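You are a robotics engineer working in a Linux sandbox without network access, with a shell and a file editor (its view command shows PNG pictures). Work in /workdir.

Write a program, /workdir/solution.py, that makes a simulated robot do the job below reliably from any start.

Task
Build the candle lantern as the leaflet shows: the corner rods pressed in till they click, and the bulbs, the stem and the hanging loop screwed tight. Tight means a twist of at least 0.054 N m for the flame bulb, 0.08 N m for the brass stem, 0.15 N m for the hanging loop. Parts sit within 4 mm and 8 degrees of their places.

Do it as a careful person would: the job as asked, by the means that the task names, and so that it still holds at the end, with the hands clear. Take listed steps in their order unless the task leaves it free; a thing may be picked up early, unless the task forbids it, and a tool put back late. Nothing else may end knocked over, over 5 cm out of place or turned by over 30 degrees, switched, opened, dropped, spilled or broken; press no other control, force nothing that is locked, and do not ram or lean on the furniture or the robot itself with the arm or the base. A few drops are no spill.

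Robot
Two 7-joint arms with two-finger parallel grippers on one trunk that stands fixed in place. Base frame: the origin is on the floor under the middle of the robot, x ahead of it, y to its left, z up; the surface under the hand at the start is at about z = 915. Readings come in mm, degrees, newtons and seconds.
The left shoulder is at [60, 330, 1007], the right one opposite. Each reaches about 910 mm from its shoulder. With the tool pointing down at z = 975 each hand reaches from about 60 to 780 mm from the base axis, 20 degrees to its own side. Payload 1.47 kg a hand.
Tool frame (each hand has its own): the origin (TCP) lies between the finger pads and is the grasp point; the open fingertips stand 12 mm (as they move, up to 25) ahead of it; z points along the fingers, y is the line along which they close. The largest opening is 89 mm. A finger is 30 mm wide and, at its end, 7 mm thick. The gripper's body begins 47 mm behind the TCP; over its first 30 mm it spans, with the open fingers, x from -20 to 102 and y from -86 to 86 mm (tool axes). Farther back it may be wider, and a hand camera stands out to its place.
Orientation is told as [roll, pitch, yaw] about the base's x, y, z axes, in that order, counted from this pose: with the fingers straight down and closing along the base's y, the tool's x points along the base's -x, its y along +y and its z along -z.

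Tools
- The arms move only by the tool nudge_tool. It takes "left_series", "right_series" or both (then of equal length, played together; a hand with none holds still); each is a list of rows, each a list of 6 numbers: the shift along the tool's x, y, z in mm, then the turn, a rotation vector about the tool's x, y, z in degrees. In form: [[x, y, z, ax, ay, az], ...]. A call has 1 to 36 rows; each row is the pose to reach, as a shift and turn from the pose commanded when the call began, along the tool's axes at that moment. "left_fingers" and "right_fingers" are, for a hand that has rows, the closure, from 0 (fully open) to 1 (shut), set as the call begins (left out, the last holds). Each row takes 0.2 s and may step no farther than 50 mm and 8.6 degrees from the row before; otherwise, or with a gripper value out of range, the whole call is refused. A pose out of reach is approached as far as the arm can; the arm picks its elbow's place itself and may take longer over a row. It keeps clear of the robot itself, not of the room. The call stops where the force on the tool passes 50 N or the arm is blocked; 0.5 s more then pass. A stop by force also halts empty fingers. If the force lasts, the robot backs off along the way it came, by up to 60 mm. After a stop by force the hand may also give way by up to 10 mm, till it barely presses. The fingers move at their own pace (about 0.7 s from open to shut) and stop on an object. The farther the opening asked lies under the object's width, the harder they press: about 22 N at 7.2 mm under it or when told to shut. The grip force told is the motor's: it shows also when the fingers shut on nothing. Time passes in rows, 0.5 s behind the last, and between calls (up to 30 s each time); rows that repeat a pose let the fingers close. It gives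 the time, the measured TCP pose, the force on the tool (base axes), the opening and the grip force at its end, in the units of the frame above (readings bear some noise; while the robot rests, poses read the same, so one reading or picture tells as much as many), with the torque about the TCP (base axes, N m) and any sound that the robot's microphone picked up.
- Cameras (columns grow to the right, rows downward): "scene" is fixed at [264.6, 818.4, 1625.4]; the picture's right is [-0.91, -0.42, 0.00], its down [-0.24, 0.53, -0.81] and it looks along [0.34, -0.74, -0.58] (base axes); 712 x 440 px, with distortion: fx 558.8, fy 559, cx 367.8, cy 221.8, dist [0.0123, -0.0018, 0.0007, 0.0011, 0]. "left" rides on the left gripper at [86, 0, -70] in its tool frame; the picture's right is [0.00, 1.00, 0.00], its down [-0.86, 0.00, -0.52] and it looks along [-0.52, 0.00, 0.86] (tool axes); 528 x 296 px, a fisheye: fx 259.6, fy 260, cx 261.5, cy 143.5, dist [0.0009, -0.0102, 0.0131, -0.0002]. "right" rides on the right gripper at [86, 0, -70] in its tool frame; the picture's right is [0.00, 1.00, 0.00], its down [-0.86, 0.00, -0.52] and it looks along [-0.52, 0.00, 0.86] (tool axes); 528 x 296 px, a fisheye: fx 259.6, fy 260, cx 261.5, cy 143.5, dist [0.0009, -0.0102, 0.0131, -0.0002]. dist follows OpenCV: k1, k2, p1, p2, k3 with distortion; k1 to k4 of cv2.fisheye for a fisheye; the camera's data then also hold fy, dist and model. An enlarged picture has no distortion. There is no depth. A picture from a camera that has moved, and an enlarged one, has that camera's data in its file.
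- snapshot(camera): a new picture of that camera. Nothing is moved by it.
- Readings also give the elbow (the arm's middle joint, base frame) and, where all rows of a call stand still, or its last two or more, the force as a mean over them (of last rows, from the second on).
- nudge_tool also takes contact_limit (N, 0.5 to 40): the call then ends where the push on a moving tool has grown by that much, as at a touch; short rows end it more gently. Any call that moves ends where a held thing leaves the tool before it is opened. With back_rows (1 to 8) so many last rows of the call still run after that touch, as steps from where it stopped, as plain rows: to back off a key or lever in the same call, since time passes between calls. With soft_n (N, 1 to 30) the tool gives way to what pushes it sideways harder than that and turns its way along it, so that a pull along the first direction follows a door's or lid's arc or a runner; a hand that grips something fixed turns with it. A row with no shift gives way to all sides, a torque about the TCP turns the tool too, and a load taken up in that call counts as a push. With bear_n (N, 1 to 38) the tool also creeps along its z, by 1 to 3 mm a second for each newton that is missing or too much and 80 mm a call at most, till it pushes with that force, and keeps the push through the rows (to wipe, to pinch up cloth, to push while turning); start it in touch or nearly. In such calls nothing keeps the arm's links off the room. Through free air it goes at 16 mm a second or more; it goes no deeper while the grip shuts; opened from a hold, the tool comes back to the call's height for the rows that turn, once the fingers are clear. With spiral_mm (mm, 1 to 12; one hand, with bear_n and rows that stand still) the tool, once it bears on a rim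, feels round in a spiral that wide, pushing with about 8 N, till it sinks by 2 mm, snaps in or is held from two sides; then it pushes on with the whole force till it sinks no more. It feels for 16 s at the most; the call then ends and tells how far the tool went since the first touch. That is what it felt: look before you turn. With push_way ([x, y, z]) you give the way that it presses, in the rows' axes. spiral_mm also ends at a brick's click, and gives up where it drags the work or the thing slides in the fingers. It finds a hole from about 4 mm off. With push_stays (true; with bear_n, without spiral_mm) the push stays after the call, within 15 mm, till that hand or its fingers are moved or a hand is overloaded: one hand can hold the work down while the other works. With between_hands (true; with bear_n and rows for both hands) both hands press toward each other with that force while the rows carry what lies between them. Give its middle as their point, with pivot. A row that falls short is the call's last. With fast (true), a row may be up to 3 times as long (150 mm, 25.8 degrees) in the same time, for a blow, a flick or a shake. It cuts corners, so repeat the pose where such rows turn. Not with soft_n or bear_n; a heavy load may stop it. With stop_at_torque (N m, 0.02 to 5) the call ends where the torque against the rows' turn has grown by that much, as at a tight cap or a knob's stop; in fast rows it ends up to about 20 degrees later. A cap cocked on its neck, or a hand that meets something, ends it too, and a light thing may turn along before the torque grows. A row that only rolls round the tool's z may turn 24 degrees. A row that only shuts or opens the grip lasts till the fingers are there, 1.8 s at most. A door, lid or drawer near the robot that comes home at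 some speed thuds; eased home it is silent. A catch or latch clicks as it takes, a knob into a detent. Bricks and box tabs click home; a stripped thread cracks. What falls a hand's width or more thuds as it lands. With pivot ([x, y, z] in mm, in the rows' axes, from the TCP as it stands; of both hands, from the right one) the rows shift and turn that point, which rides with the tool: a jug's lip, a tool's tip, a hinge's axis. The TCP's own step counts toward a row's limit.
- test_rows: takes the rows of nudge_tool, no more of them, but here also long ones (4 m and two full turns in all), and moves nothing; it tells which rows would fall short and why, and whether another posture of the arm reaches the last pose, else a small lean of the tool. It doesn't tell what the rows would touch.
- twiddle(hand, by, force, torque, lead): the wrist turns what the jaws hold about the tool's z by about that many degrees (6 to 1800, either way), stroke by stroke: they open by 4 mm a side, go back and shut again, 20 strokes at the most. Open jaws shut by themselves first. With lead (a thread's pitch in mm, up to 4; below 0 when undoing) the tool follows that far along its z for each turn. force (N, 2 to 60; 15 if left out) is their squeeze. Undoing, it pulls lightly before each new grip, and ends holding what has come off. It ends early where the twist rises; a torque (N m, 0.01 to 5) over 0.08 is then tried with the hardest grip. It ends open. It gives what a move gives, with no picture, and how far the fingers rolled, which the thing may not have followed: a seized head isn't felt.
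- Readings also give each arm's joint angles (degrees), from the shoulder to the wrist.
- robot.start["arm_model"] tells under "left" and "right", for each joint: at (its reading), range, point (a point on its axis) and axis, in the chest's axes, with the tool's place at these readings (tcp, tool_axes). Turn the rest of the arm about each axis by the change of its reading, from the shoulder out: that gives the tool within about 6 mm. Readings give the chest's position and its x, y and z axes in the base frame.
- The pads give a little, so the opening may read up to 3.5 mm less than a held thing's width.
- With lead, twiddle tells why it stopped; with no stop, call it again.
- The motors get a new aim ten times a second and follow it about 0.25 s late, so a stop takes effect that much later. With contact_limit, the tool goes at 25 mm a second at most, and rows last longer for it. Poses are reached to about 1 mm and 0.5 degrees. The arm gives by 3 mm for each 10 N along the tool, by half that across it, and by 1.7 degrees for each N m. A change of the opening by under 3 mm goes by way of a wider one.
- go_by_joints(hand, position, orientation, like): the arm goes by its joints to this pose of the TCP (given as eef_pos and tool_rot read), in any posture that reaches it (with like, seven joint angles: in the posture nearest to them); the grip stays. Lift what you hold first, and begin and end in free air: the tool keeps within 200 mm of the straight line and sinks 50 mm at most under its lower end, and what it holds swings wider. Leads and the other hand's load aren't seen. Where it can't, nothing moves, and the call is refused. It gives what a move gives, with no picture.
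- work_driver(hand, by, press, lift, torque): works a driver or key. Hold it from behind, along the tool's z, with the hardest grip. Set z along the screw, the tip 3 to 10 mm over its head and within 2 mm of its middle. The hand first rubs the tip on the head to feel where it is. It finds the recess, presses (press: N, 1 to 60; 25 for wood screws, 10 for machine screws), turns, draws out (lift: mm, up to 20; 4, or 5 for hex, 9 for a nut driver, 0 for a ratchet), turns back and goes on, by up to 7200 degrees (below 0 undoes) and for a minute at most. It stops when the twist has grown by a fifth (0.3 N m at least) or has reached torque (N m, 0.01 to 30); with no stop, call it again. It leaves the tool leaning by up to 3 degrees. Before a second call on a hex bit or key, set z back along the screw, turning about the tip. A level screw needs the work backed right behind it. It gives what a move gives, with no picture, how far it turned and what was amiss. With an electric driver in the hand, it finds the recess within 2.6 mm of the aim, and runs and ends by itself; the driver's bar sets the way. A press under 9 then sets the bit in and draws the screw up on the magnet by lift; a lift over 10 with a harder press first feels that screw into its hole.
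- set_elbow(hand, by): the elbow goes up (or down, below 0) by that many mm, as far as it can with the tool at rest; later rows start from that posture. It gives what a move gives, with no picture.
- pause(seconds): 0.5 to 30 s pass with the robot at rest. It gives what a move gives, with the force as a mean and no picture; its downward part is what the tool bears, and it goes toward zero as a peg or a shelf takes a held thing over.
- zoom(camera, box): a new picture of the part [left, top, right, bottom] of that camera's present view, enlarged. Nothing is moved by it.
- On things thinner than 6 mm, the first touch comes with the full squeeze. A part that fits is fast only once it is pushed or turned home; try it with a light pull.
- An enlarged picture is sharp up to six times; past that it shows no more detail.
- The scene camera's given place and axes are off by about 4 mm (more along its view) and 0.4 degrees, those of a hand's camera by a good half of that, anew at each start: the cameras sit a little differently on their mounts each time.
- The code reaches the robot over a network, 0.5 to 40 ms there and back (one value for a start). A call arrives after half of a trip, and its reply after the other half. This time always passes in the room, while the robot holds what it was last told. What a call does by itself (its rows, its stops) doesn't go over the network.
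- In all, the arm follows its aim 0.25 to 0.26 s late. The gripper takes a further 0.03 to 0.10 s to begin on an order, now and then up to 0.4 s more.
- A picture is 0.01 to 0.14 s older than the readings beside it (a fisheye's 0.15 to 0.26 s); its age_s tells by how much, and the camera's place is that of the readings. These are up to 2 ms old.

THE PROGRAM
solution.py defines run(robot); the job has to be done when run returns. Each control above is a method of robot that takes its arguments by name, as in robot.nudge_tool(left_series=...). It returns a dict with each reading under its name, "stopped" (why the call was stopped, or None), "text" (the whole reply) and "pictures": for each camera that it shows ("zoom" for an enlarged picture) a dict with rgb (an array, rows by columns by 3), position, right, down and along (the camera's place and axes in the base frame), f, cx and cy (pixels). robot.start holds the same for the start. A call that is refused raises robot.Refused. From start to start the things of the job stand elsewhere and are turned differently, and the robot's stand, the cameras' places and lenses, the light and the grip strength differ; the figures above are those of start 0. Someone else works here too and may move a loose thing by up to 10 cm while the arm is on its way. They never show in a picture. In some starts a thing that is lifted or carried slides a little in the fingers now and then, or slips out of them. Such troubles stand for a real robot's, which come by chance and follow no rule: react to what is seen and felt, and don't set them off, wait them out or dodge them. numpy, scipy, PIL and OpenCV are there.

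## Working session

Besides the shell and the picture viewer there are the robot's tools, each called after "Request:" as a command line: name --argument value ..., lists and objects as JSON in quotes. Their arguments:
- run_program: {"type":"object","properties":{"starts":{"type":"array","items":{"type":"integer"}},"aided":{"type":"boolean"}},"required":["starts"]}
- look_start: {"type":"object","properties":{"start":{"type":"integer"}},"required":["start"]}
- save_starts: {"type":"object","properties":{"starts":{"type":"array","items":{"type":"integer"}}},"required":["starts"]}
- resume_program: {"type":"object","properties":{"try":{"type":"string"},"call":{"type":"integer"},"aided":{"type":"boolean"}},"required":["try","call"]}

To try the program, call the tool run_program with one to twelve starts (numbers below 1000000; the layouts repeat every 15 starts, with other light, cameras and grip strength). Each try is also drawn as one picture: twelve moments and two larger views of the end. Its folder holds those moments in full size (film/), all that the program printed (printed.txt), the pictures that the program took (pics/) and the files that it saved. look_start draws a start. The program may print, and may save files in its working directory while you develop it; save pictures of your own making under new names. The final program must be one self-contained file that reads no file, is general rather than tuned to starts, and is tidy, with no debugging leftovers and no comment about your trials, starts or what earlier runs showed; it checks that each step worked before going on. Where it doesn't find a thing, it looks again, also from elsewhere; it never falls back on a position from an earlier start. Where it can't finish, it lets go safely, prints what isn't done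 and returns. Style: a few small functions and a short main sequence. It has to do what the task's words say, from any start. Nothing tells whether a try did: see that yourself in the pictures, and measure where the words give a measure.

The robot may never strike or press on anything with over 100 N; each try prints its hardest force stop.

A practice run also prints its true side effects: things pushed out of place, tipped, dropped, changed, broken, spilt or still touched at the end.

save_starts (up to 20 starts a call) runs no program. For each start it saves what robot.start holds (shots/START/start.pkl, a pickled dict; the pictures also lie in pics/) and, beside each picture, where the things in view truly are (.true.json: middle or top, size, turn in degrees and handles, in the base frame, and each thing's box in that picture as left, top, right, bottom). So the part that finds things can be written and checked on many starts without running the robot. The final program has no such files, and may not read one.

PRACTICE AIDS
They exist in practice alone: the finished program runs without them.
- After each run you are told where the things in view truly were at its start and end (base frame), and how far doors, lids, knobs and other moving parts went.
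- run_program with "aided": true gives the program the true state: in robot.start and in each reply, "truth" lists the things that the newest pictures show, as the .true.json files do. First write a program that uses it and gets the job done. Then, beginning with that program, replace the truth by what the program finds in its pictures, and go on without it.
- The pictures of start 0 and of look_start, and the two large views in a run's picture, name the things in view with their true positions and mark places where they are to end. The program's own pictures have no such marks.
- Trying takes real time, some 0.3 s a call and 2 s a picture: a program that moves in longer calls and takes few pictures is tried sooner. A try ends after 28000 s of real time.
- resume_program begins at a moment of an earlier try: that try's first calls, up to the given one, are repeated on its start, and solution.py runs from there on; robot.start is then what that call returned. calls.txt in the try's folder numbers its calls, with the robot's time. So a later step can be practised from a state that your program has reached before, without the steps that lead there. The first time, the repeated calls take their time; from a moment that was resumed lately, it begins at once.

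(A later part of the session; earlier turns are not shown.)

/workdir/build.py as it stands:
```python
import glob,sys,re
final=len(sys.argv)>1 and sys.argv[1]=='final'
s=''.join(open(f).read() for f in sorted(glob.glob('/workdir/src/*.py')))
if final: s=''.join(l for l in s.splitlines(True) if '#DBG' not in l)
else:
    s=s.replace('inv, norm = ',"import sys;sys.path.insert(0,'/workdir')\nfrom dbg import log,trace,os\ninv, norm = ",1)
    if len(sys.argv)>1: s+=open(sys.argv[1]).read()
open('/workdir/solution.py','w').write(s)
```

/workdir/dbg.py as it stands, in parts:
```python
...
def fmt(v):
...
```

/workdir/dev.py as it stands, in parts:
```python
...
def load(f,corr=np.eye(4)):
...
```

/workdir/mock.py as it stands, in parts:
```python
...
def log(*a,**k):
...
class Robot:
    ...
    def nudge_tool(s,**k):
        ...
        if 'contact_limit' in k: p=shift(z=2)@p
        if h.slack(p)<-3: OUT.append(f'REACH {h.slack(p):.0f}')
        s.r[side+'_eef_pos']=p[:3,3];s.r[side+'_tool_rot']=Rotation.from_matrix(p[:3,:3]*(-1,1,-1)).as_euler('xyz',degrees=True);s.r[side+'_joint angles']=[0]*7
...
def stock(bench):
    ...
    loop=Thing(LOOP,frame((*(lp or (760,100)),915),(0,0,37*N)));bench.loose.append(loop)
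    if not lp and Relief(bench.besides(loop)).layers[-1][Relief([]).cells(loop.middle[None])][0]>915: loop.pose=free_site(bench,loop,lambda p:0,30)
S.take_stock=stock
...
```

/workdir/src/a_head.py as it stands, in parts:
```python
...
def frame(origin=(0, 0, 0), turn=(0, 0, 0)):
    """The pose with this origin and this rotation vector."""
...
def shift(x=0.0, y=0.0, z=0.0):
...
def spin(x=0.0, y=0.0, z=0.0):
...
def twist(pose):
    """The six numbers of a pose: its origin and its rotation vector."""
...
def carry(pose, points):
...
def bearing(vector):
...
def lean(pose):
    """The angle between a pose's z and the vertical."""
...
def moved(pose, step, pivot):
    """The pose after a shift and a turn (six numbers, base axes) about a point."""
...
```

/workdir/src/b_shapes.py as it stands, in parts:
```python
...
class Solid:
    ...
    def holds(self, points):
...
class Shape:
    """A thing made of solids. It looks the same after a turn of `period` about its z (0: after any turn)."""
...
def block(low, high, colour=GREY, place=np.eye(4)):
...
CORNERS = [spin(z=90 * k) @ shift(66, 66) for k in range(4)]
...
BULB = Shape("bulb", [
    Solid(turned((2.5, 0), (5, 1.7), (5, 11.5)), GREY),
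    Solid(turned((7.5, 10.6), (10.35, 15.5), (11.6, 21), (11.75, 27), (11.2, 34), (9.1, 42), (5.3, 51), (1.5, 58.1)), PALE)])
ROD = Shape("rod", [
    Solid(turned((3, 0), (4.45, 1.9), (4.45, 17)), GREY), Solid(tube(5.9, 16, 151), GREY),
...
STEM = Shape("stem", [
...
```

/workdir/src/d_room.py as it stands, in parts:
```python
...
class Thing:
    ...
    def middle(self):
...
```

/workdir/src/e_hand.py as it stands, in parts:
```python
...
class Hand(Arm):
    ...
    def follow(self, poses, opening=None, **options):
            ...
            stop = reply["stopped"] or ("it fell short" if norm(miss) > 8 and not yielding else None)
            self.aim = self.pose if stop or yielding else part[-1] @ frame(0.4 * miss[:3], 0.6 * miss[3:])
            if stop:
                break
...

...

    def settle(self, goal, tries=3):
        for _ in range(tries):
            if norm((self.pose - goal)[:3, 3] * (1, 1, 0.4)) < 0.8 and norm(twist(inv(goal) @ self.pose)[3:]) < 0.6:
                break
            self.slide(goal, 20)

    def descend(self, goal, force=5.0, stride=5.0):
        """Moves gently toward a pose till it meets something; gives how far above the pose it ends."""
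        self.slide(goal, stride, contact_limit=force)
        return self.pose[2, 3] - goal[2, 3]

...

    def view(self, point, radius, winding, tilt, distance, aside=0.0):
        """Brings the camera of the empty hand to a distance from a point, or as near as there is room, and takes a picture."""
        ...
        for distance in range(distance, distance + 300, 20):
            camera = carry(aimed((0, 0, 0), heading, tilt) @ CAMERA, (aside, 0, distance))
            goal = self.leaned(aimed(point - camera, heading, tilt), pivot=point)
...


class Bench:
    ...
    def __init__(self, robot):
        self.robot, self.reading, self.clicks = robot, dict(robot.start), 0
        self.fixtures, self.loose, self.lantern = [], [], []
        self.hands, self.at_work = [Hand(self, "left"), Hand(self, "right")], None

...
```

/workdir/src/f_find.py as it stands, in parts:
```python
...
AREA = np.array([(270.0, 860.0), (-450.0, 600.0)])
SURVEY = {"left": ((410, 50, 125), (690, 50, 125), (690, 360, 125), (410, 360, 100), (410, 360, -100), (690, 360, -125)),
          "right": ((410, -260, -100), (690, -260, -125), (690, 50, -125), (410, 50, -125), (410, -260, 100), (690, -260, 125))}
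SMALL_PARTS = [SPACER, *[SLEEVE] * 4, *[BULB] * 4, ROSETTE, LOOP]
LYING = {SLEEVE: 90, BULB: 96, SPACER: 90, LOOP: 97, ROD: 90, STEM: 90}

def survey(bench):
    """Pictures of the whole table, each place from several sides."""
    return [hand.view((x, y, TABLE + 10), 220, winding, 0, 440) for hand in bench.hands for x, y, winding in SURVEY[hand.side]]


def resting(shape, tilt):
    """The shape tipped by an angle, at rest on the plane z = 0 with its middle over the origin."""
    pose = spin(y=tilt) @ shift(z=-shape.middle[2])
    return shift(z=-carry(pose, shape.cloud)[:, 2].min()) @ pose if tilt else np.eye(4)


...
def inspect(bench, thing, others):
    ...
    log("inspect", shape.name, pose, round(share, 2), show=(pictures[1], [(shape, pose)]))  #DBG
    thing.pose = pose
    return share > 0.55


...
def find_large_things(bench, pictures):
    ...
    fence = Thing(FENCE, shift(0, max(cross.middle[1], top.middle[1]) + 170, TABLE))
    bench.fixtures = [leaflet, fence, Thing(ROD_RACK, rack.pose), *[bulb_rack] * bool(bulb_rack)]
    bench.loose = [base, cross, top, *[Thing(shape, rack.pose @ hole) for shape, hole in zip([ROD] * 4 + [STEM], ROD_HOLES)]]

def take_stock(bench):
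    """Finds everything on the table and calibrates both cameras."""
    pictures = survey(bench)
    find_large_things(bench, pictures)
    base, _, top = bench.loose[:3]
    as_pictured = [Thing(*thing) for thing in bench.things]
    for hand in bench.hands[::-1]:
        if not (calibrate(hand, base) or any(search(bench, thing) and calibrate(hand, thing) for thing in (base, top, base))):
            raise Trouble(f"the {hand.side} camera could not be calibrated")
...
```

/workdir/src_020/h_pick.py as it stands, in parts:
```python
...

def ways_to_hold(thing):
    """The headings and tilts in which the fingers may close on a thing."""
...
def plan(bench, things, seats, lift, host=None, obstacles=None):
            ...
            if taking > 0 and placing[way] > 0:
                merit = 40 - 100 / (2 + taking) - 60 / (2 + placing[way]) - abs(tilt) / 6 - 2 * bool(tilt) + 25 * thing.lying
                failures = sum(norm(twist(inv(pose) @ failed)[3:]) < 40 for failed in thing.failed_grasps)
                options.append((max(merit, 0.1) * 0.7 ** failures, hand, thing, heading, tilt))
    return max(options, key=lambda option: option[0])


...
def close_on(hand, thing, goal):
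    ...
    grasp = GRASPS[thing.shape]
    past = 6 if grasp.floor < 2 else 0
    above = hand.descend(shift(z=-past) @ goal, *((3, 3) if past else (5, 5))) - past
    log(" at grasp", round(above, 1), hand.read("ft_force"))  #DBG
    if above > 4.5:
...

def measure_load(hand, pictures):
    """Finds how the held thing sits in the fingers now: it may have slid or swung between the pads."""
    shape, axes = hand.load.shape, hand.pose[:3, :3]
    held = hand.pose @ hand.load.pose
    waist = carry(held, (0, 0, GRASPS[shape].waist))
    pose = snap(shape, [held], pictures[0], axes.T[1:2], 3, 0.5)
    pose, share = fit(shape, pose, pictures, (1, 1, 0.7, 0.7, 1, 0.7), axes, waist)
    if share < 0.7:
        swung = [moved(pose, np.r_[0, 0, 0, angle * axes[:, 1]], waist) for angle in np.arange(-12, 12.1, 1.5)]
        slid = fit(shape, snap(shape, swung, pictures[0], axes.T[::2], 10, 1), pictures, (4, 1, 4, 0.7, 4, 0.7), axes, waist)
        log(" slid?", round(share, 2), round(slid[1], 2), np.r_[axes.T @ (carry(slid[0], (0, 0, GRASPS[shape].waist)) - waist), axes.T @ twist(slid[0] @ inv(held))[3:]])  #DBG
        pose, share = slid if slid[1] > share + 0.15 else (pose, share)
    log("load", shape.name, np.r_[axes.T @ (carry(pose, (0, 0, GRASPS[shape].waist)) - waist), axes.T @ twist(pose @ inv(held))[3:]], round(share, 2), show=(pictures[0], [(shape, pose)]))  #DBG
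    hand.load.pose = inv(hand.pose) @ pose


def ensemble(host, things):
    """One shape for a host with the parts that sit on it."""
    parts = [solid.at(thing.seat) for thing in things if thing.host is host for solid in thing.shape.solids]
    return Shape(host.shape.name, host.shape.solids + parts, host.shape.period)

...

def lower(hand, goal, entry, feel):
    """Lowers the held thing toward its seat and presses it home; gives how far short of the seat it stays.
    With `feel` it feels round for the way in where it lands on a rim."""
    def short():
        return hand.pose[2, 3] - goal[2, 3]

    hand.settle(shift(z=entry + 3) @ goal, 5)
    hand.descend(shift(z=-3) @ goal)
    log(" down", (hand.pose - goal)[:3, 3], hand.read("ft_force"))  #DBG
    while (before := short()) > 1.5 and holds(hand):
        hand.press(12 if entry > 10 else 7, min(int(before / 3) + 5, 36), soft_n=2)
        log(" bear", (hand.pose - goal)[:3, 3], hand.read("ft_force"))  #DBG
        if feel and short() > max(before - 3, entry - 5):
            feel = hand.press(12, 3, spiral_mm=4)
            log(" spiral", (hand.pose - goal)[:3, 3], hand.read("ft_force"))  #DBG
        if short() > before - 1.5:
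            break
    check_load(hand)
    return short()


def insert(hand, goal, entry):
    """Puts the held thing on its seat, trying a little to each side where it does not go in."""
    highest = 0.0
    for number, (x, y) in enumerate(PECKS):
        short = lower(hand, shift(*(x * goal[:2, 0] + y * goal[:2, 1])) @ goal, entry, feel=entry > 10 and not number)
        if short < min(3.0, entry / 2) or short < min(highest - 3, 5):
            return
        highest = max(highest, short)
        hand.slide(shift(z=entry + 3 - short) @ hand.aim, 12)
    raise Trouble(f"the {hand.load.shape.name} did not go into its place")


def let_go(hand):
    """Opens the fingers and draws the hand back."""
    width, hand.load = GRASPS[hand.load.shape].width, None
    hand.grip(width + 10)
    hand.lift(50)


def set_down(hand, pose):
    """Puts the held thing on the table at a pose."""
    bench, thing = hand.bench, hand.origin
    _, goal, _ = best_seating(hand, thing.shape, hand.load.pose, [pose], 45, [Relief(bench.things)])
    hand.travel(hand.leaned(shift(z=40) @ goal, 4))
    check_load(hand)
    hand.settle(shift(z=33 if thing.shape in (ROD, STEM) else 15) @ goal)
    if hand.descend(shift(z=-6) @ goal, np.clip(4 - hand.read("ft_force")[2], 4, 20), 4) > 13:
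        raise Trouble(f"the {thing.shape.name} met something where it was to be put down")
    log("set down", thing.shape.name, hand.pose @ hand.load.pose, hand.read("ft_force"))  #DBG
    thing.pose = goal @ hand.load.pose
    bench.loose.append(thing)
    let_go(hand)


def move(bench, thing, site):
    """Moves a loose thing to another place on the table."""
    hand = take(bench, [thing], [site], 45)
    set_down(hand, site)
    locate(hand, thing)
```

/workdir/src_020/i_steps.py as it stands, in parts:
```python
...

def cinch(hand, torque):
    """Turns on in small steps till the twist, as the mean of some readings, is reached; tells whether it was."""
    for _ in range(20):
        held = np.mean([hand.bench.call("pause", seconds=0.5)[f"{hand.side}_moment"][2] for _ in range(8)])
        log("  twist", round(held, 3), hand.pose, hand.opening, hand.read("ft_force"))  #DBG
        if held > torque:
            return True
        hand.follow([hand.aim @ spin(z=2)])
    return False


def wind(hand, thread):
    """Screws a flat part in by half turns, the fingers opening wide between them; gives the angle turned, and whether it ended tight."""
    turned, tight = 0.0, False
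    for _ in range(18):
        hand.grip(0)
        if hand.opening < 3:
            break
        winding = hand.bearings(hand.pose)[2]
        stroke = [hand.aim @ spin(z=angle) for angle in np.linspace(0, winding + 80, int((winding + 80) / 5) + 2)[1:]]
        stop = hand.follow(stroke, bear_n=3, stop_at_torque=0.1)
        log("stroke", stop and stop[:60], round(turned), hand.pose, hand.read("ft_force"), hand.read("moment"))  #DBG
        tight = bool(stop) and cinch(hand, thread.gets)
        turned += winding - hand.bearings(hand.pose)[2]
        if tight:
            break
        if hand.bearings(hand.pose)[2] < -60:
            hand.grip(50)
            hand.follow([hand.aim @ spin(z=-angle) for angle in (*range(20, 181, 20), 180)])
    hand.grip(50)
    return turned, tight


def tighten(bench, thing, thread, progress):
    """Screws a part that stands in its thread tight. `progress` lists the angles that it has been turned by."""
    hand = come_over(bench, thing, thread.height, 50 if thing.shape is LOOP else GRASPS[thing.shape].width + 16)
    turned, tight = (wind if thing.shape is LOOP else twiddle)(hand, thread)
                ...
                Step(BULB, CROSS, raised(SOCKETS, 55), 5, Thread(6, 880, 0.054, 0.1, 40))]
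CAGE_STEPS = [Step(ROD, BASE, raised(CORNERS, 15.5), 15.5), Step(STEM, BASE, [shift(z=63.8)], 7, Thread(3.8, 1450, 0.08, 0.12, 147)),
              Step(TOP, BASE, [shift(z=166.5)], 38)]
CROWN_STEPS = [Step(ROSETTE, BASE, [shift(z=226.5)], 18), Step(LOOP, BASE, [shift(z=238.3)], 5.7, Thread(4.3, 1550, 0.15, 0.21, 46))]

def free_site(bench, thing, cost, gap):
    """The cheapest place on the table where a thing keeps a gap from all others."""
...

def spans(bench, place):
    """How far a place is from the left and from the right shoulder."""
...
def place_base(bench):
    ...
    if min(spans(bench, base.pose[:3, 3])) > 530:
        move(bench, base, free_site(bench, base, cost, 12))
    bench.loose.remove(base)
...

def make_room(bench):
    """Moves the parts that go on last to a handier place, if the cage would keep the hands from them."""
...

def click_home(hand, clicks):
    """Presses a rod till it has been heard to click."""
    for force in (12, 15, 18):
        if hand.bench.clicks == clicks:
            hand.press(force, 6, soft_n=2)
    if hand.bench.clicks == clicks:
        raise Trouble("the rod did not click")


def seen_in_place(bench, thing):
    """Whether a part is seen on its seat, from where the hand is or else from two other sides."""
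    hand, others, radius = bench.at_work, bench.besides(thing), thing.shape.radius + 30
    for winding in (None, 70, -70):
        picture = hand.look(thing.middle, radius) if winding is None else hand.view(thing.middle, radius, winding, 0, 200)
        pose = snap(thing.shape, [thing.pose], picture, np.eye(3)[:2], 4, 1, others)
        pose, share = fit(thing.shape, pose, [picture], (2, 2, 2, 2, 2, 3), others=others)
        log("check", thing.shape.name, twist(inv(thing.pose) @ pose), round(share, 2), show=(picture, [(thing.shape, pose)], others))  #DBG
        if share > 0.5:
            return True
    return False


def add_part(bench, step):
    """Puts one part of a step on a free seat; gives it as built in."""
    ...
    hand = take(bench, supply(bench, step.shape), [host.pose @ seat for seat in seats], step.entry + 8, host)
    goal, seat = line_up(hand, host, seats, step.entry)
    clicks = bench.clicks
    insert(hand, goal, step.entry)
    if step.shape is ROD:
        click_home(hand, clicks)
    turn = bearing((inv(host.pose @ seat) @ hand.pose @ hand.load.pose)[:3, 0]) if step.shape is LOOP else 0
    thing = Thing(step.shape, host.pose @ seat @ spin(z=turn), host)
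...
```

View /workdir/v/a.png

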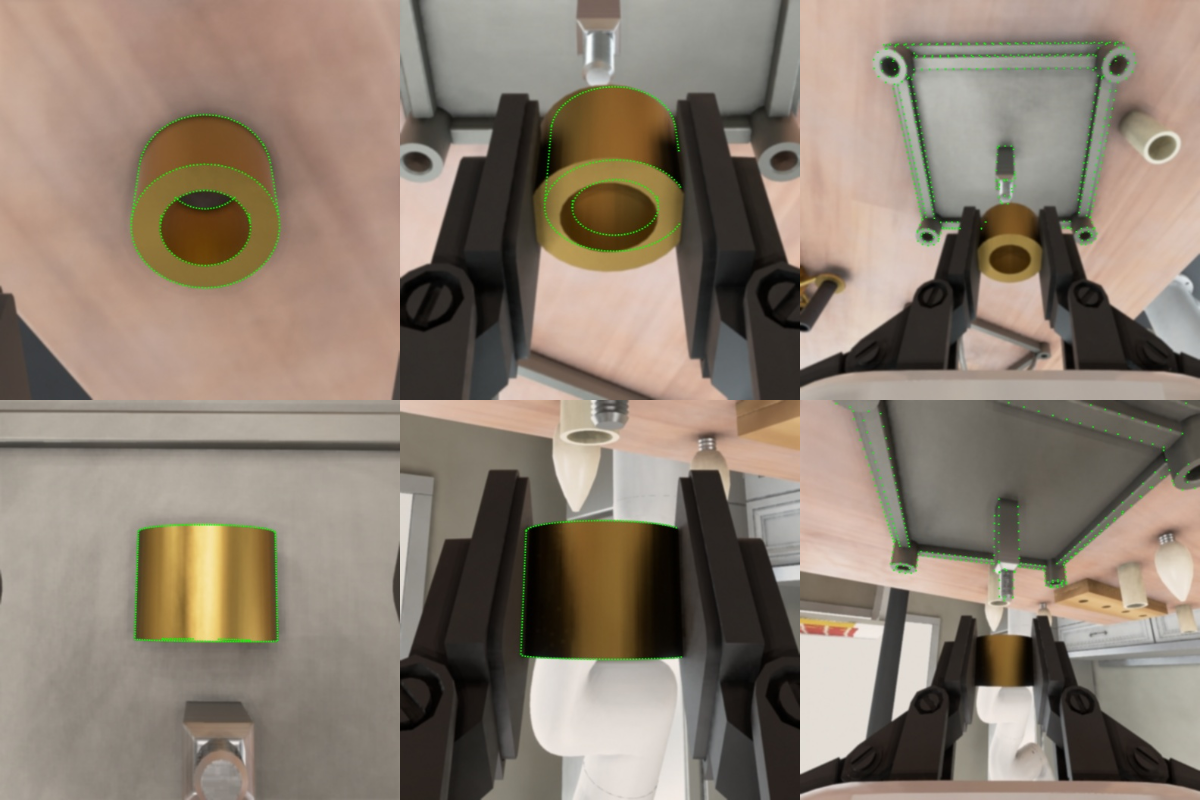

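```bash
cd /workdir && python3 - <<'EOF'
import re
def sub(f,a,b,n=1):
    s=open(f).read(); assert s.count(a)>=1,(f,a); open(f,'w').write(s.replace(a,b) if n==0 else s.replace(a,b,n))
def between(f,a,b,new):
    s=open(f).read(); i=s.index(a); j=s.index(b,i) if b else len(s); open(f,'w').write(s[:i]+new+s[j:])

# shapes
sub('src/b_shapes.py','''
FENCE = ''','''LEAFLET_STAND = Shape("leaflet's stand", [block((0, -215, 0), (230, 215, 25))])
FENCE = ''')

# hand
sub('src/e_hand.py','''            self.aim = self.pose if stop or yielding else part[-1] @ frame(0.4 * miss[:3], 0.6 * miss[3:])
''','''            lasting = np.interp(norm(miss[:3]), (1, 2.5), (0.4, 1))
            self.aim = self.pose if stop or yielding else part[-1] @ frame(lasting * miss[:3], 0.6 * miss[3:])
''')
between('src/e_hand.py','    def settle(','    def descend(','''    def settle(self, goal, tries=3):
        """Corrects the pose till the TCP, or the foot of the held thing, is well at the goal."""
        foot = self.load.pose[:, 3] if self.load else (0, 0, 0, 1)
        for _ in range(tries):
            if norm(((self.pose - goal) @ foot)[:3] * (1, 1, 0.4)) < 0.8 and norm(twist(inv(goal) @ self.pose)[3:]) < 0.6:
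                break
            self.slide(goal, 20)

''')
sub('src/e_hand.py','winding, tilt, distance, aside=0.0):','winding, tilt, distance):')
sub('src/e_hand.py','(aside, 0, distance))','(0, 0, distance))')
sub('src/e_hand.py','''        self.robot, self.reading, self.clicks = robot, dict(robot.start), 0
''','''        self.robot, self.reading, self.clicks, self.surveys = robot, dict(robot.start), 0, 0
''')

# finding
between('src/f_find.py','SURVEY = ','SMALL_PARTS','''SURVEY = {"left": ((410, 50, 125), (690, 50, 125), (690, 360, 125), (410, 360, 100), (450, 230, 0), (720, 300, 0), (410, 360, -100), (690, 360, -125)),
          "right": ((410, -260, -100), (690, -260, -125), (690, 50, -125), (410, 50, -125), (450, -170, 0), (730, -240, 0), (410, -260, 100), (690, -260, 125))}
''')
between('src/f_find.py','def survey(','def resting','''def survey(bench):
    """Pictures of the whole table, each place from several sides and from above, and each time from a little elsewhere."""
    turn = (0, -22, 18)[bench.surveys % 3]
    bench.surveys += 1
    return [hand.view((x, y, TABLE + 10), 220, winding + turn, 0 if winding else 30, 440 if winding else 400)
            for hand in bench.hands for x, y, winding in SURVEY[hand.side]]


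''')
sub('src/f_find.py','''    thing.pose = pose
    return share > 0.55
''','''    thing.pose = pose
    return share > 0.55 and carry(pose, shape.cloud)[:, 2].min() < max(Relief(others).top(thing.middle), TABLE) + 12
''')
sub('src/f_find.py','''    bench.fixtures = [leaflet, fence, Thing''','''    bench.fixtures = [leaflet, Thing(LEAFLET_STAND, leaflet.pose), fence, Thing''')
between('src/f_find.py','def take_stock(',None,'''def take_stock(bench):
    """Calibrates both cameras and finds everything on the table."""
    for hand in bench.hands:
        calibrate(hand)
    pictures = survey(bench)
    find_large_things(bench, pictures)
    bench.loose += find_small(bench, SMALL_PARTS, pictures, bench.things)
''')

# picking
between('src/h_pick.py','PECKS = ','def ways_to_hold','''PECKS = [[(0, 0)] + [(radius * np.cos(angle), radius * np.sin(angle)) for angle in np.radians(angles)]
         for radius, angles in ((1.7, (0, 180, 60, 240, 120, 300)), (1.7, (90, 270, 30, 210, 150, 330)), (3.1, range(0, 360, 30)))]


def grasp_pose(thing, heading, tilt):
    """The tool pose that holds a thing; heading and tilt are counted in the thing's own frame."""
    def kept_above(floor, pose):
        return shift(z=max(floor - carry(pose, [(-15.5, 0, tip), (15.5, 0, tip)])[:, 2].min(), 0)) @ pose

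    grasp, tip = GRASPS[thing.shape], fingertip(GRASPS[thing.shape].width)
    pose = aimed((0, 0, grasp.waist), heading, tilt)
    pose = kept_above(grasp.floor, pose @ shift(np.clip(24 * (thing.pose @ pose)[2, 0], -8, 8), 0, grasp.depth - tip))
    return kept_above(carry(thing.pose, thing.shape.cloud)[:, 2].min() + min(grasp.floor, 2), thing.pose @ pose)


''')
sub('src/h_pick.py','''    past = 6 if grasp.floor < 2 else 0
    above = hand.descend(shift(z=-past) @ goal, *((3, 3) if past else (5, 5))) - past
''','''    past, gentleness = (6, 3) if grasp.floor < 2 else (0, 5)
    above = hand.descend(shift(z=-past) @ goal, force=gentleness, stride=gentleness) - past
''')
between('src/h_pick.py','def measure_load(','def ensemble','''def measure_load(hand, pictures):
    """Finds how the held thing sits in the fingers now: it may have slid or swung between the pads."""
    def attempt(slide, swings, leeway):
        poses = [moved(shift(*slide * axis) @ held, np.r_[0, 0, 0, angle * axes[:, 1]], waist) for angle in swings]
        pose = snap(shape, poses, pictures[0], [axis, np.cross(axes[:, 1], axis)], 4 + leeway / 3, 1)
        return fit(shape, pose, pictures, (1 + leeway, 0.3, 1 + leeway, 2.5 if shape is BULB else 0.7, leeway, 0.5), axes, waist)

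    shape, axes, held = hand.load.shape, hand.pose[:3, :3], hand.pose @ hand.load.pose
    axis, waist = held[:3, 2], carry(held, (0, 0, GRASPS[shape].waist))
    pose, share = attempt(0, [0], 1)
    slid = max((attempt(slide, np.arange(-12, 12.1, 1.5), 3) for slide in (0, -8, 8, -16, 16, -24)), key=lambda item: item[1])
    if slid[1] > max(share + 0.04, 0.55):
        log(" slid?", round(share, 2), round(slid[1], 2), np.r_[axes.T @ (carry(pose, (0, 0, GRASPS[shape].waist)) - waist), axes.T @ twist(pose @ inv(held))[3:]])  #DBG
        pose, share = slid
    log("load", shape.name, np.r_[axes.T @ (carry(pose, (0, 0, GRASPS[shape].waist)) - waist), axes.T @ twist(pose @ inv(held))[3:]], round(share, 2), show=(pictures[0], [(shape, pose)]))  #DBG
    if share > 0.4:
        hand.load.pose = inv(hand.pose) @ pose


''')
between('src/h_pick.py','def lower(','def let_go','''def lower(hand, goal, entry, feel):
    """Lowers the held thing toward its seat and presses it home; gives how far short of the seat it stays.
    With `feel` it feels round for the way in where it lands on a rim."""
    def short():
        return ((hand.pose - goal) @ hand.load.pose)[2, 3]

    def press_on():
        while (before := short()) > 1.5 and holds(hand):
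            hand.press(12 if entry > 10 else 7, min(int(before / 3) + 5, 36), soft_n=2)
            log(" bear", ((hand.pose - goal) @ hand.load.pose)[:3, 3], hand.read("ft_force"))  #DBG
            if short() > before - 1.5:
                break

    hand.settle(shift(z=entry + 3) @ goal, 5)
    hand.descend(shift(z=-3) @ goal)
    log(" down", ((hand.pose - goal) @ hand.load.pose)[:3, 3], hand.read("ft_force"))  #DBG
    press_on()
    if feel and short() > entry - 5 and holds(hand):
        hand.press(12, 3, spiral_mm=4)
        log(" spiral", ((hand.pose - goal) @ hand.load.pose)[:3, 3], hand.read("ft_force"))  #DBG
        press_on()
    check_load(hand)
    return short()


def insert(hand, goal, entry, pecks):
    """Puts the held thing on its seat, trying a little to each side where it does not go in; tells whether it did."""
    highest, clicks = 0.0, hand.bench.clicks
    for x, y in pecks:
        log(" peck", x, y) if x or y else None  #DBG
        short = lower(hand, shift(x, y) @ goal, entry, feel=entry > 10 and not (x or y))
        if short < min(3.0, entry / 2) or short < min(highest - 3, 5) or hand.bench.clicks > clicks:
            return True
        highest = max(highest, short)
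        hand.lift(max(entry - short, 0) + 11, 12)
    return False


''')
between('src/h_pick.py','def set_down(','def move(','''def set_down(hand, pose):
    """Puts the held thing at a pose on the table, or back into its rack."""
    bench, thing = hand.bench, hand.origin
    _, goal, _ = best_seating(hand, thing.shape, hand.load.pose, [pose], 45, [Relief(bench.things)])
    hand.travel(hand.leaned(shift(z=45) @ goal, 4))
    check_load(hand)
    if thing.shape in (ROD, STEM) and lean(pose) < 30:
        landed = any(insert(hand, goal, 31, pecks) for pecks in PECKS)
    else:
        hand.settle(shift(z=15) @ goal)
        landed = hand.descend(shift(z=-6) @ goal, np.clip(4 - hand.read("ft_force")[2], 4, 20), 4) < 13
    if not landed:
        raise Trouble(f"the {thing.shape.name} met something where it was to be put down")
    log("set down", thing.shape.name, hand.pose @ hand.load.pose, hand.read("ft_force"))  #DBG
    thing.pose = goal @ hand.load.pose
    bench.loose.append(thing)
    let_go(hand)


''')

# steps
between('src/i_steps.py','def cinch(','def tighten(','''def cinch(hand, torque):
    """Turns on in steps, as far as the wrist can, till the twist is reached as the mean of some readings; tells whether it was."""
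    for _ in range(30):
        held = np.mean([hand.bench.call("pause", seconds=0.5)[f"{hand.side}_moment"][2] for _ in range(8)])
        log("  twist", round(held, 3), hand.pose, hand.opening, hand.read("ft_force"))  #DBG
        if held > torque or hand.bearings(hand.pose)[2] < -120:
            break
        hand.slide(hand.aim @ spin(z=np.clip((torque - held) / 0.005, 4, 20)))
    return held > torque


def wind(hand, thread):
    """Screws a flat part in by half turns, the fingers opening wide between them; gives the angle turned, and whether it ended tight."""
    def stroke(angle, step, **options):
        start = aimed((*axis, hand.aim[2, 3]), bearing(hand.aim[:3, 0]))
        return hand.follow([start @ spin(z=part) for part in np.linspace(0, angle, int(abs(angle) / step) + 2)], **options)

    axis, turned, tight = hand.aim[:2, 3], 0.0, False
    for _ in range(18):
        hand.grip(0)
        if hand.opening < 3:
            break
        winding = hand.bearings(hand.pose)[2]
        stop = stroke(winding + 80, 5.5, bear_n=3, stop_at_torque=0.1)
        log("stroke", stop and stop[:60], round(turned), hand.pose, hand.read("ft_force"), hand.read("moment"))  #DBG
        tight = bool(stop) and cinch(hand, thread.gets)
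        turned += winding - hand.bearings(hand.pose)[2]
        if tight:
            break
        hand.grip(50)
        stroke(-180, 20)
    hand.grip(50)
    return turned, tight


''')
sub('src/i_steps.py','raised(CORNERS, 15.5), 15.5)','raised(CORNERS, 15), 16)')
sub('src/i_steps.py','[shift(z=166.5)], 38)','[shift(z=166.5)], 38)')
between('src/i_steps.py','def click_home(','def seen_in_place','''def click_home(hand, clicks):
    """Presses a rod till it has been heard to click; tells whether it has."""
    for force in (12, 15, 18):
        if hand.bench.clicks == clicks:
            hand.press(force, 6, soft_n=2)
    return hand.bench.clicks > clicks


def seat_load(hand, host, seats, entry):
    """Puts the held part on one of the seats, looking anew where it does not go in; gives that seat."""
    clicks = hand.bench.clicks
    for pecks in PECKS:
        goal, seat = line_up(hand, host, seats, entry)
        if insert(hand, goal, entry, pecks) and (hand.load.shape is not ROD or click_home(hand, clicks)):
            return seat
        hand.lift(entry + 8)
    raise Trouble(f"the {hand.load.shape.name} did not go into its place")


''')
sub('src/i_steps.py','''    goal, seat = line_up(hand, host, seats, step.entry)
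    clicks = bench.clicks
    insert(hand, goal, step.entry)
    if step.shape is ROD:
        click_home(hand, clicks)
''','''    seat = seat_load(hand, host, seats, step.entry)
''')
EOF
python3 build.py && python3 -c "import solution"; sed -n '/^def free_site/,/^def click_home/p' src/i_steps.py >/dev/null; grep -n "plan\|TROUBLE\|small\|inspect" runs/020_start51/log.txt | sed -n '1,4p;14,30p' | cut -c1-260
```

```text
9:68 141s small [[rosette 1.69 398 157 0] [spacer 1.57 692 -36 0] [loop 1.46 352 -190 0] [bulb 1.41 584 -292 0] [bulb 1.4 297 62 0] [sleeve 1.39 582 -206 0] [bulb 1.37 536 -90 0] [sleeve 1.33 508 -199 0] [sleeve 1.3 584 -80 0] [bulb 1.25 480 184 96] [sleeve 1.
10:72 180s inspect bulb <450.0,181.3,13.8 y179.4 l96.0> 0.83
11:72 180s plan base 30.8 left 0 0 <542.8,40.8,0.0 y1.5 l0.0>
18:87 202s plan rosette 32.7 left 330 0 <398.0,156.8,0.0 y0.2 l0.0>
113:293 666s plan bulb -1 None 0 0 None
114:293 666s TROUBLE no hand can take the bulb to its place
115:303 683s small [[bulb 1.4 479 185 96] [bulb 0.76 444 107 96] [bulb 0.73 521 107 96]]
116:309 698s inspect bulb <450.0,181.0,14.1 y-179.4 l96.2> 0.82
117:309 698s plan bulb -1 None 0 0 None
118:309 698s TROUBLE no hand can take the bulb to its place
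119:319 716s small [[bulb 1.4 479 184 96] [bulb 0.75 444 107 96] [bulb 0.72 463 213 96] [bulb 0.7 489 223 96]]
120:325 731s inspect bulb <450.2,181.2,14.1 y175.9 l96.2> 0.82
121:325 731s plan bulb -1 None 0 0 None
122:325 731s TROUBLE no hand can take the bulb to its place
123:335 749s small [[bulb 1.41 479 184 96] [bulb 0.79 444 107 96] [bulb 0.73 490 223 96] [bulb 0.72 381 234 96]]
124:341 764s inspect bulb <450.0,181.3,14.0 y179.0 l96.2> 0.85
125:341 764s plan bulb -1 None 0 0 None
126:341 764s TROUBLE no hand can take the bulb to its place
127:349 780s small [[bulb 1.4 479 184 96] [bulb 0.75 444 107 96] [bulb 0.75 529 102 96]]
128:353 793s inspect bulb <450.1,181.4,14.2 y176.7 l95.9> 0.86
129:353 793s plan bulb -1 None 0 0 None
```

```bash
cd /workdir && python3 - <<'EOF'
def sub(f,a,b,n=1):
    s=open(f).read(); assert s.count(a)>=1,(f,a); open(f,'w').write(s.replace(a,b) if n==0 else s.replace(a,b,n))
def between(f,a,b,new):
    s=open(f).read(); i=s.index(a); j=s.index(b,i) if b else len(s); open(f,'w').write(s[:i]+new+s[j:])
between('src/i_steps.py','def free_site(','def spans(','''def free_sites(bench, thing, cost, gap, step):
    """The thing's pose, as it stands or lies, at the places where it keeps a gap from all others: cheapest first, turned in steps."""
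    relief, cloud = Relief(bench.besides(thing)), carry(thing.pose, thing.shape.cloud)
    layer, foot = relief.layers[Relief.GAPS.index(gap)], cloud[cloud[:, 2] < cloud[:, 2].min() + 14]
    here = np.r_[thing.middle[:2], cloud[:, 2].min()]
    within = 180 if thing.lying else thing.shape.period / 2
    turns = [spin(z=angle) @ shift(*-here) for angle in sorted(np.arange(-within, within, step), key=abs) or [0]]
    places = [np.array([x, y, TABLE]) for x, y in itertools.product(range(350, 640, 5), range(-250, 400, 5))]
    for place in sorted(places, key=lambda place: cost(place) + 0.1 * norm(place - here)):
        for turn in turns:
            points = carry(shift(*place) @ turn, foot)
            if points[:, 0].min() > 310 and layer[relief.cells(points)].max() < TABLE:
                yield shift(*place) @ turn @ thing.pose
    raise Trouble(f"there is no free place for the {thing.shape.name}")


''')
sub('src/i_steps.py','move(bench, base, free_site(bench, base, cost, 12))','move(bench, base, next(free_sites(bench, base, cost, 12, 9)))')
between('src/i_steps.py','def make_room(','def click_home(','''def make_handy(bench, thing, step, obstacles, enough):
    """Moves a part to a better place where the way from its place to its seat has not enough merit among the obstacles."""
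    def cost(place):
        return 3 * max(240 - norm(place - host.middle), 0) + max(min(spans(bench, place)) - 480, 0)

    def merit(pose):
        return plan(bench, [Thing(thing.shape, pose)], seats, step.entry + 8, host, obstacles)[0]

    host = bench.built(step.host)[0]
    seats, sites = [host.pose @ seat for seat in free_seats(bench, step)], []
    best, best_site = merit(thing.pose), None
    log("room", thing.shape.name, round(best, 1), norm(thing.middle - host.middle))  #DBG
    for site in free_sites(bench, thing, cost, 30, 45) if best < enough else ():
        if all(norm(twist(inv(site) @ other)) > 40 for other in sites):
            sites.append(site)
            if (gain := merit(site)) > best + 2 and plan(bench, [thing], [site], 45)[0] > 15:
                best, best_site = gain, site
            if best > max(enough, 20) or len(sites) == 16:
                break
    if best_site is not None:
        move(bench, thing, best_site)


def make_room(bench):
    """Moves the parts that go on last, if the cage would keep the hands from them."""
    cage = [Thing(step.shape, bench.lantern[0].pose @ seat) for step in CAGE_STEPS for seat in step.seats]
    for step in CROWN_STEPS:
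        for thing in bench.stock(step.shape):
            make_handy(bench, thing, step, bench.fixtures + bench.lantern + cage, 26.5)


''')
between('src/i_steps.py','def add_part(','    seat = seat_load','''def free_seats(bench, step):
    return [seat for seat in step.seats if all(norm((seat - thing.seat)[:2, 3]) > 10 for thing in bench.built(step.shape))]


def add_part(bench, step):
    """Puts one part of a step on a free seat; gives it as built in."""
    host, seats, parts = bench.built(step.host)[0], free_seats(bench, step), supply(bench, step.shape)
    if len(parts) == 1:
        make_handy(bench, parts[0], step, bench.besides(parts[0]), 0)
    hand = take(bench, supply(bench, step.shape), [host.pose @ seat for seat in seats], step.entry + 8, host)
''')
sub('src/h_pick.py',''' - 2 * bool(tilt) + 25 * thing.lying
''',''' - 2 * bool(tilt)
''')
sub('src/h_pick.py','''    return max(options, key=lambda option: option[0])
''','''    return max(options, key=lambda option: option[0] + 25 * bool(option[2] and option[2].lying))
''')
EOF
sed -i 's/loop.pose=free_site(bench,loop,lambda p:0,30)/loop.pose=next(free_sites(bench,loop,lambda p:0,30,90))/' mock.py
python3 build.py && time python3 mock.py 6 0 3
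```

```text
The lantern is built.
== 6 34 s
base 30.9 left 90 0; set down base <485.0,35.0,-5.9 y-89.0 l0.0> [-0.5 0.2 0.9]; room rosette 24.5 152.7; rosette 32.6 left 150 0; set down rosette <530.0,395.0,-4.0 y163.0 l0.0> [-0.5 0.2 0.9]; room loop -1 282.8; loop 22.4 right 180 36; set down loop <550.0,280.0,-3.9 y-138.0 l0.0> [0.3 -0.5 -0.1]; room spacer 29.3 221; spacer 29.3 right 285 6; room cross 28.8 354.5; cross 28.8 left 180 0; sleeve 30 right 285 0; sleeve 30 right 345 0; sleeve 28.9 right 285 0; room sleeve 24 274.4; sleeve 24 right 60 28; bulb 11.9 left 180 -60; bulb 31.4 left 90 0; bulb 30.7 right 330 0; room bulb 29.3 339.5; bulb 29.3 right 285 0; room rosette 30.3 364.1; room loop 29.9 253.7; rod 30.7 right 60 0; rod 30.6 right 60 0; rod 30.5 right 60 0; room rod 27.7 255.2; rod 27.7 right 0 6; room stem 30.6 426; stem 30.6 right 0 0; room top frame 31.9 257.7; top frame 31.9 left 180 0; room rosette 30.3 364.1; rosette 30.3 left 210 0; room loop 29.9 253.7; loop 29.9 left 180 0
The lantern is built.
== 0 32 s
base 30.8 left 180 0; set down base <535.0,125.0,-5.9 y126.0 l0.0> [-0.3 0.6 -0.5]; room rosette 30.2 165.9; room loop 29.9 400.1; room spacer 32.6 132.5; spacer 32.6 left 240 0; room cross 28.8 275.8; cross 28.8 left 270 0; sleeve 30 left 270 0; sleeve 30 left 60 0; sleeve 29.4 right 315 0; room sleeve 25 352.7; sleeve 25 right 210 12; REACH -91; REACH -72; REACH -72; bulb 11.4 left 180 -60; bulb 31.3 left 315 0; bulb 31.2 right 240 0; room bulb 24.2 105; bulb 24.2 left 285 -20; room rosette 30.2 165.9; room loop 29.9 400.1; rod 30.8 right 60 0; rod 30.8 right 60 0; rod 25.3 right 315 20; room rod 24.2 415.9; rod 24.2 right 330 28; room stem 26.6 466.7; stem 26.6 right 0 20; room top frame 31.9 195.7; top frame 31.9 left 90 0; room rosette 30.2 165.9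; rosette 30.2 left 120 0; room loop 29.9 400.1; loop 29.9 left 0 0
The lantern is built.
== 3 35 s
base 30.1 right 0 0; set down base <425.0,65.0,-5.9 y49.0 l0.0> [-0.4 0.3 -1.1]; room rosette 29.9 177.4; room loop -1 113.4; loop 28.5 left 180 0; set down loop <465.0,-170.0,-3.9 y111.0 l0.0> [0 0.2 -0.1]; room spacer 28.9 106.5; spacer 28.9 left 315 0; room cross 28.7 340.2; cross 28.7 left 90 0; sleeve 30 right 0 0; sleeve 30 right 30 0; sleeve 30 right 105 0; room sleeve 29.8 426.1; sleeve 29.8 right 120 0; bulb 22.2 right 180 -40; bulb 31.4 left 15 0; bulb 31.2 right 0 0; room bulb 30.6 341.9; bulb 30.6 right 60 0; room rosette 29.9 177.4; room loop 30 238.6; rod 30.8 right 60 0; rod 30.8 right 60 0; rod 30.8 right 315 0; room rod 30.7 455.3; rod 30.7 right 300 0; room stem 31.9 503; stem 31.9 right 315 0; room top frame 32.1 227; top frame 32.1 left 90 0; room rosette 29.9 177.4; rosette 29.9 right 210 0; room loop 30 238.6; loop 30 left 180 0
real	1m41.896s
user	1m39.141s
sys	0m2.103s
```

```bash
cd /workdir && python3 - <<'EOF'
def sub(f,a,b,n=1):
    s=open(f).read(); assert s.count(a)>=1,(f,a); open(f,'w').write(s.replace(a,b) if n==0 else s.replace(a,b,n))
sub('src/i_steps.py','''    if len(parts) == 1:
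        make_handy(bench, parts[0], step, bench.besides(parts[0]), 0)
''','''    for thing in [thing for thing in parts if thing.lying or len(parts) == 1]:
        make_handy(bench, thing, step, bench.besides(thing), 19 if thing.lying else 0)
''')
sub('mock.py',"OUT.append(f'REACH {h.slack(p):.0f}')","OUT.append(f'REACH {h.slack(p):.0f} {side} {dbg.fmt(p)} '+'<'.join(sys._getframe(i).f_code.co_name for i in range(3,7)))")
EOF
python3 build.py && (python3 mock.py 0 > /tmp/m0 & python3 mock.py 6 > /tmp/m6; wait; cat /tmp/m0 /tmp/m6)
```

```text
The lantern is built.
== 0 42 s
base 30.8 left 180 0; set down base <535.0,125.0,-5.9 y126.0 l0.0> [-0.3 0.6 -0.5]; room rosette 30.2 165.9; room loop 29.9 400.1; room spacer 32.6 132.5; spacer 32.6 left 240 0; room cross 28.8 275.8; cross 28.8 left 270 0; sleeve 30 left 270 0; sleeve 30 left 60 0; sleeve 29.4 right 315 0; room sleeve 25 352.7; sleeve 25 right 210 12; REACH -91 right <571.3,150.0,139.6 y-114.7 l168.0> follow<slide<settle<lower; REACH -72 right <571.3,150.0,90.6 y-114.7 l168.0> follow<slide<descend<lower; REACH -72 right <571.3,150.0,90.6 y-114.7 l168.0> follow<grip<let_go<add_part; room bulb 11.4 162.3; bulb 11.4 left 180 -60; bulb 31.3 left 315 0; bulb 31.2 right 240 0; room bulb 24.2 105; bulb 24.2 left 285 -20; room rosette 30.2 165.9; room loop 29.9 400.1; rod 30.8 right 60 0; rod 30.8 right 60 0; rod 25.3 right 315 20; room rod 24.2 415.9; rod 24.2 right 330 28; room stem 26.6 466.7; stem 26.6 right 0 20; room top frame 31.9 195.7; top frame 31.9 left 90 0; room rosette 30.2 165.9; rosette 30.2 left 120 0; room loop 29.9 400.1; loop 29.9 left 0 0
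The lantern is built.
== 6 45 s
base 30.9 left 90 0; set down base <485.0,35.0,-5.9 y-89.0 l0.0> [-0.5 0.2 0.9]; room rosette 24.5 152.7; rosette 32.6 left 150 0; set down rosette <530.0,395.0,-4.0 y163.0 l0.0> [-0.5 0.2 0.9]; room loop -1 282.8; loop 22.4 right 180 36; set down loop <550.0,280.0,-3.9 y-138.0 l0.0> [0.3 -0.5 -0.1]; room spacer 29.3 221; spacer 29.3 right 285 6; room cross 28.8 354.5; cross 28.8 left 180 0; sleeve 30 right 285 0; sleeve 30 right 345 0; sleeve 28.9 right 285 0; room sleeve 24 274.4; sleeve 24 right 60 28; room bulb 11.9 156.5; bulb 11.9 left 180 -60; bulb 31.4 left 90 0; bulb 30.7 right 330 0; room bulb 29.3 339.5; bulb 29.3 right 285 0; room rosette 30.3 364.1; room loop 29.9 253.7; rod 30.7 right 60 0; rod 30.6 right 60 0; rod 30.5 right 60 0; room rod 27.7 255.2; rod 27.7 right 0 6; room stem 30.6 426; stem 30.6 right 0 0; room top frame 31.9 257.7; top frame 31.9 left 180 0; room rosette 30.3 364.1; rosette 30.3 left 210 0; room loop 29.9 253.7; loop 29.9 left 180 0
```

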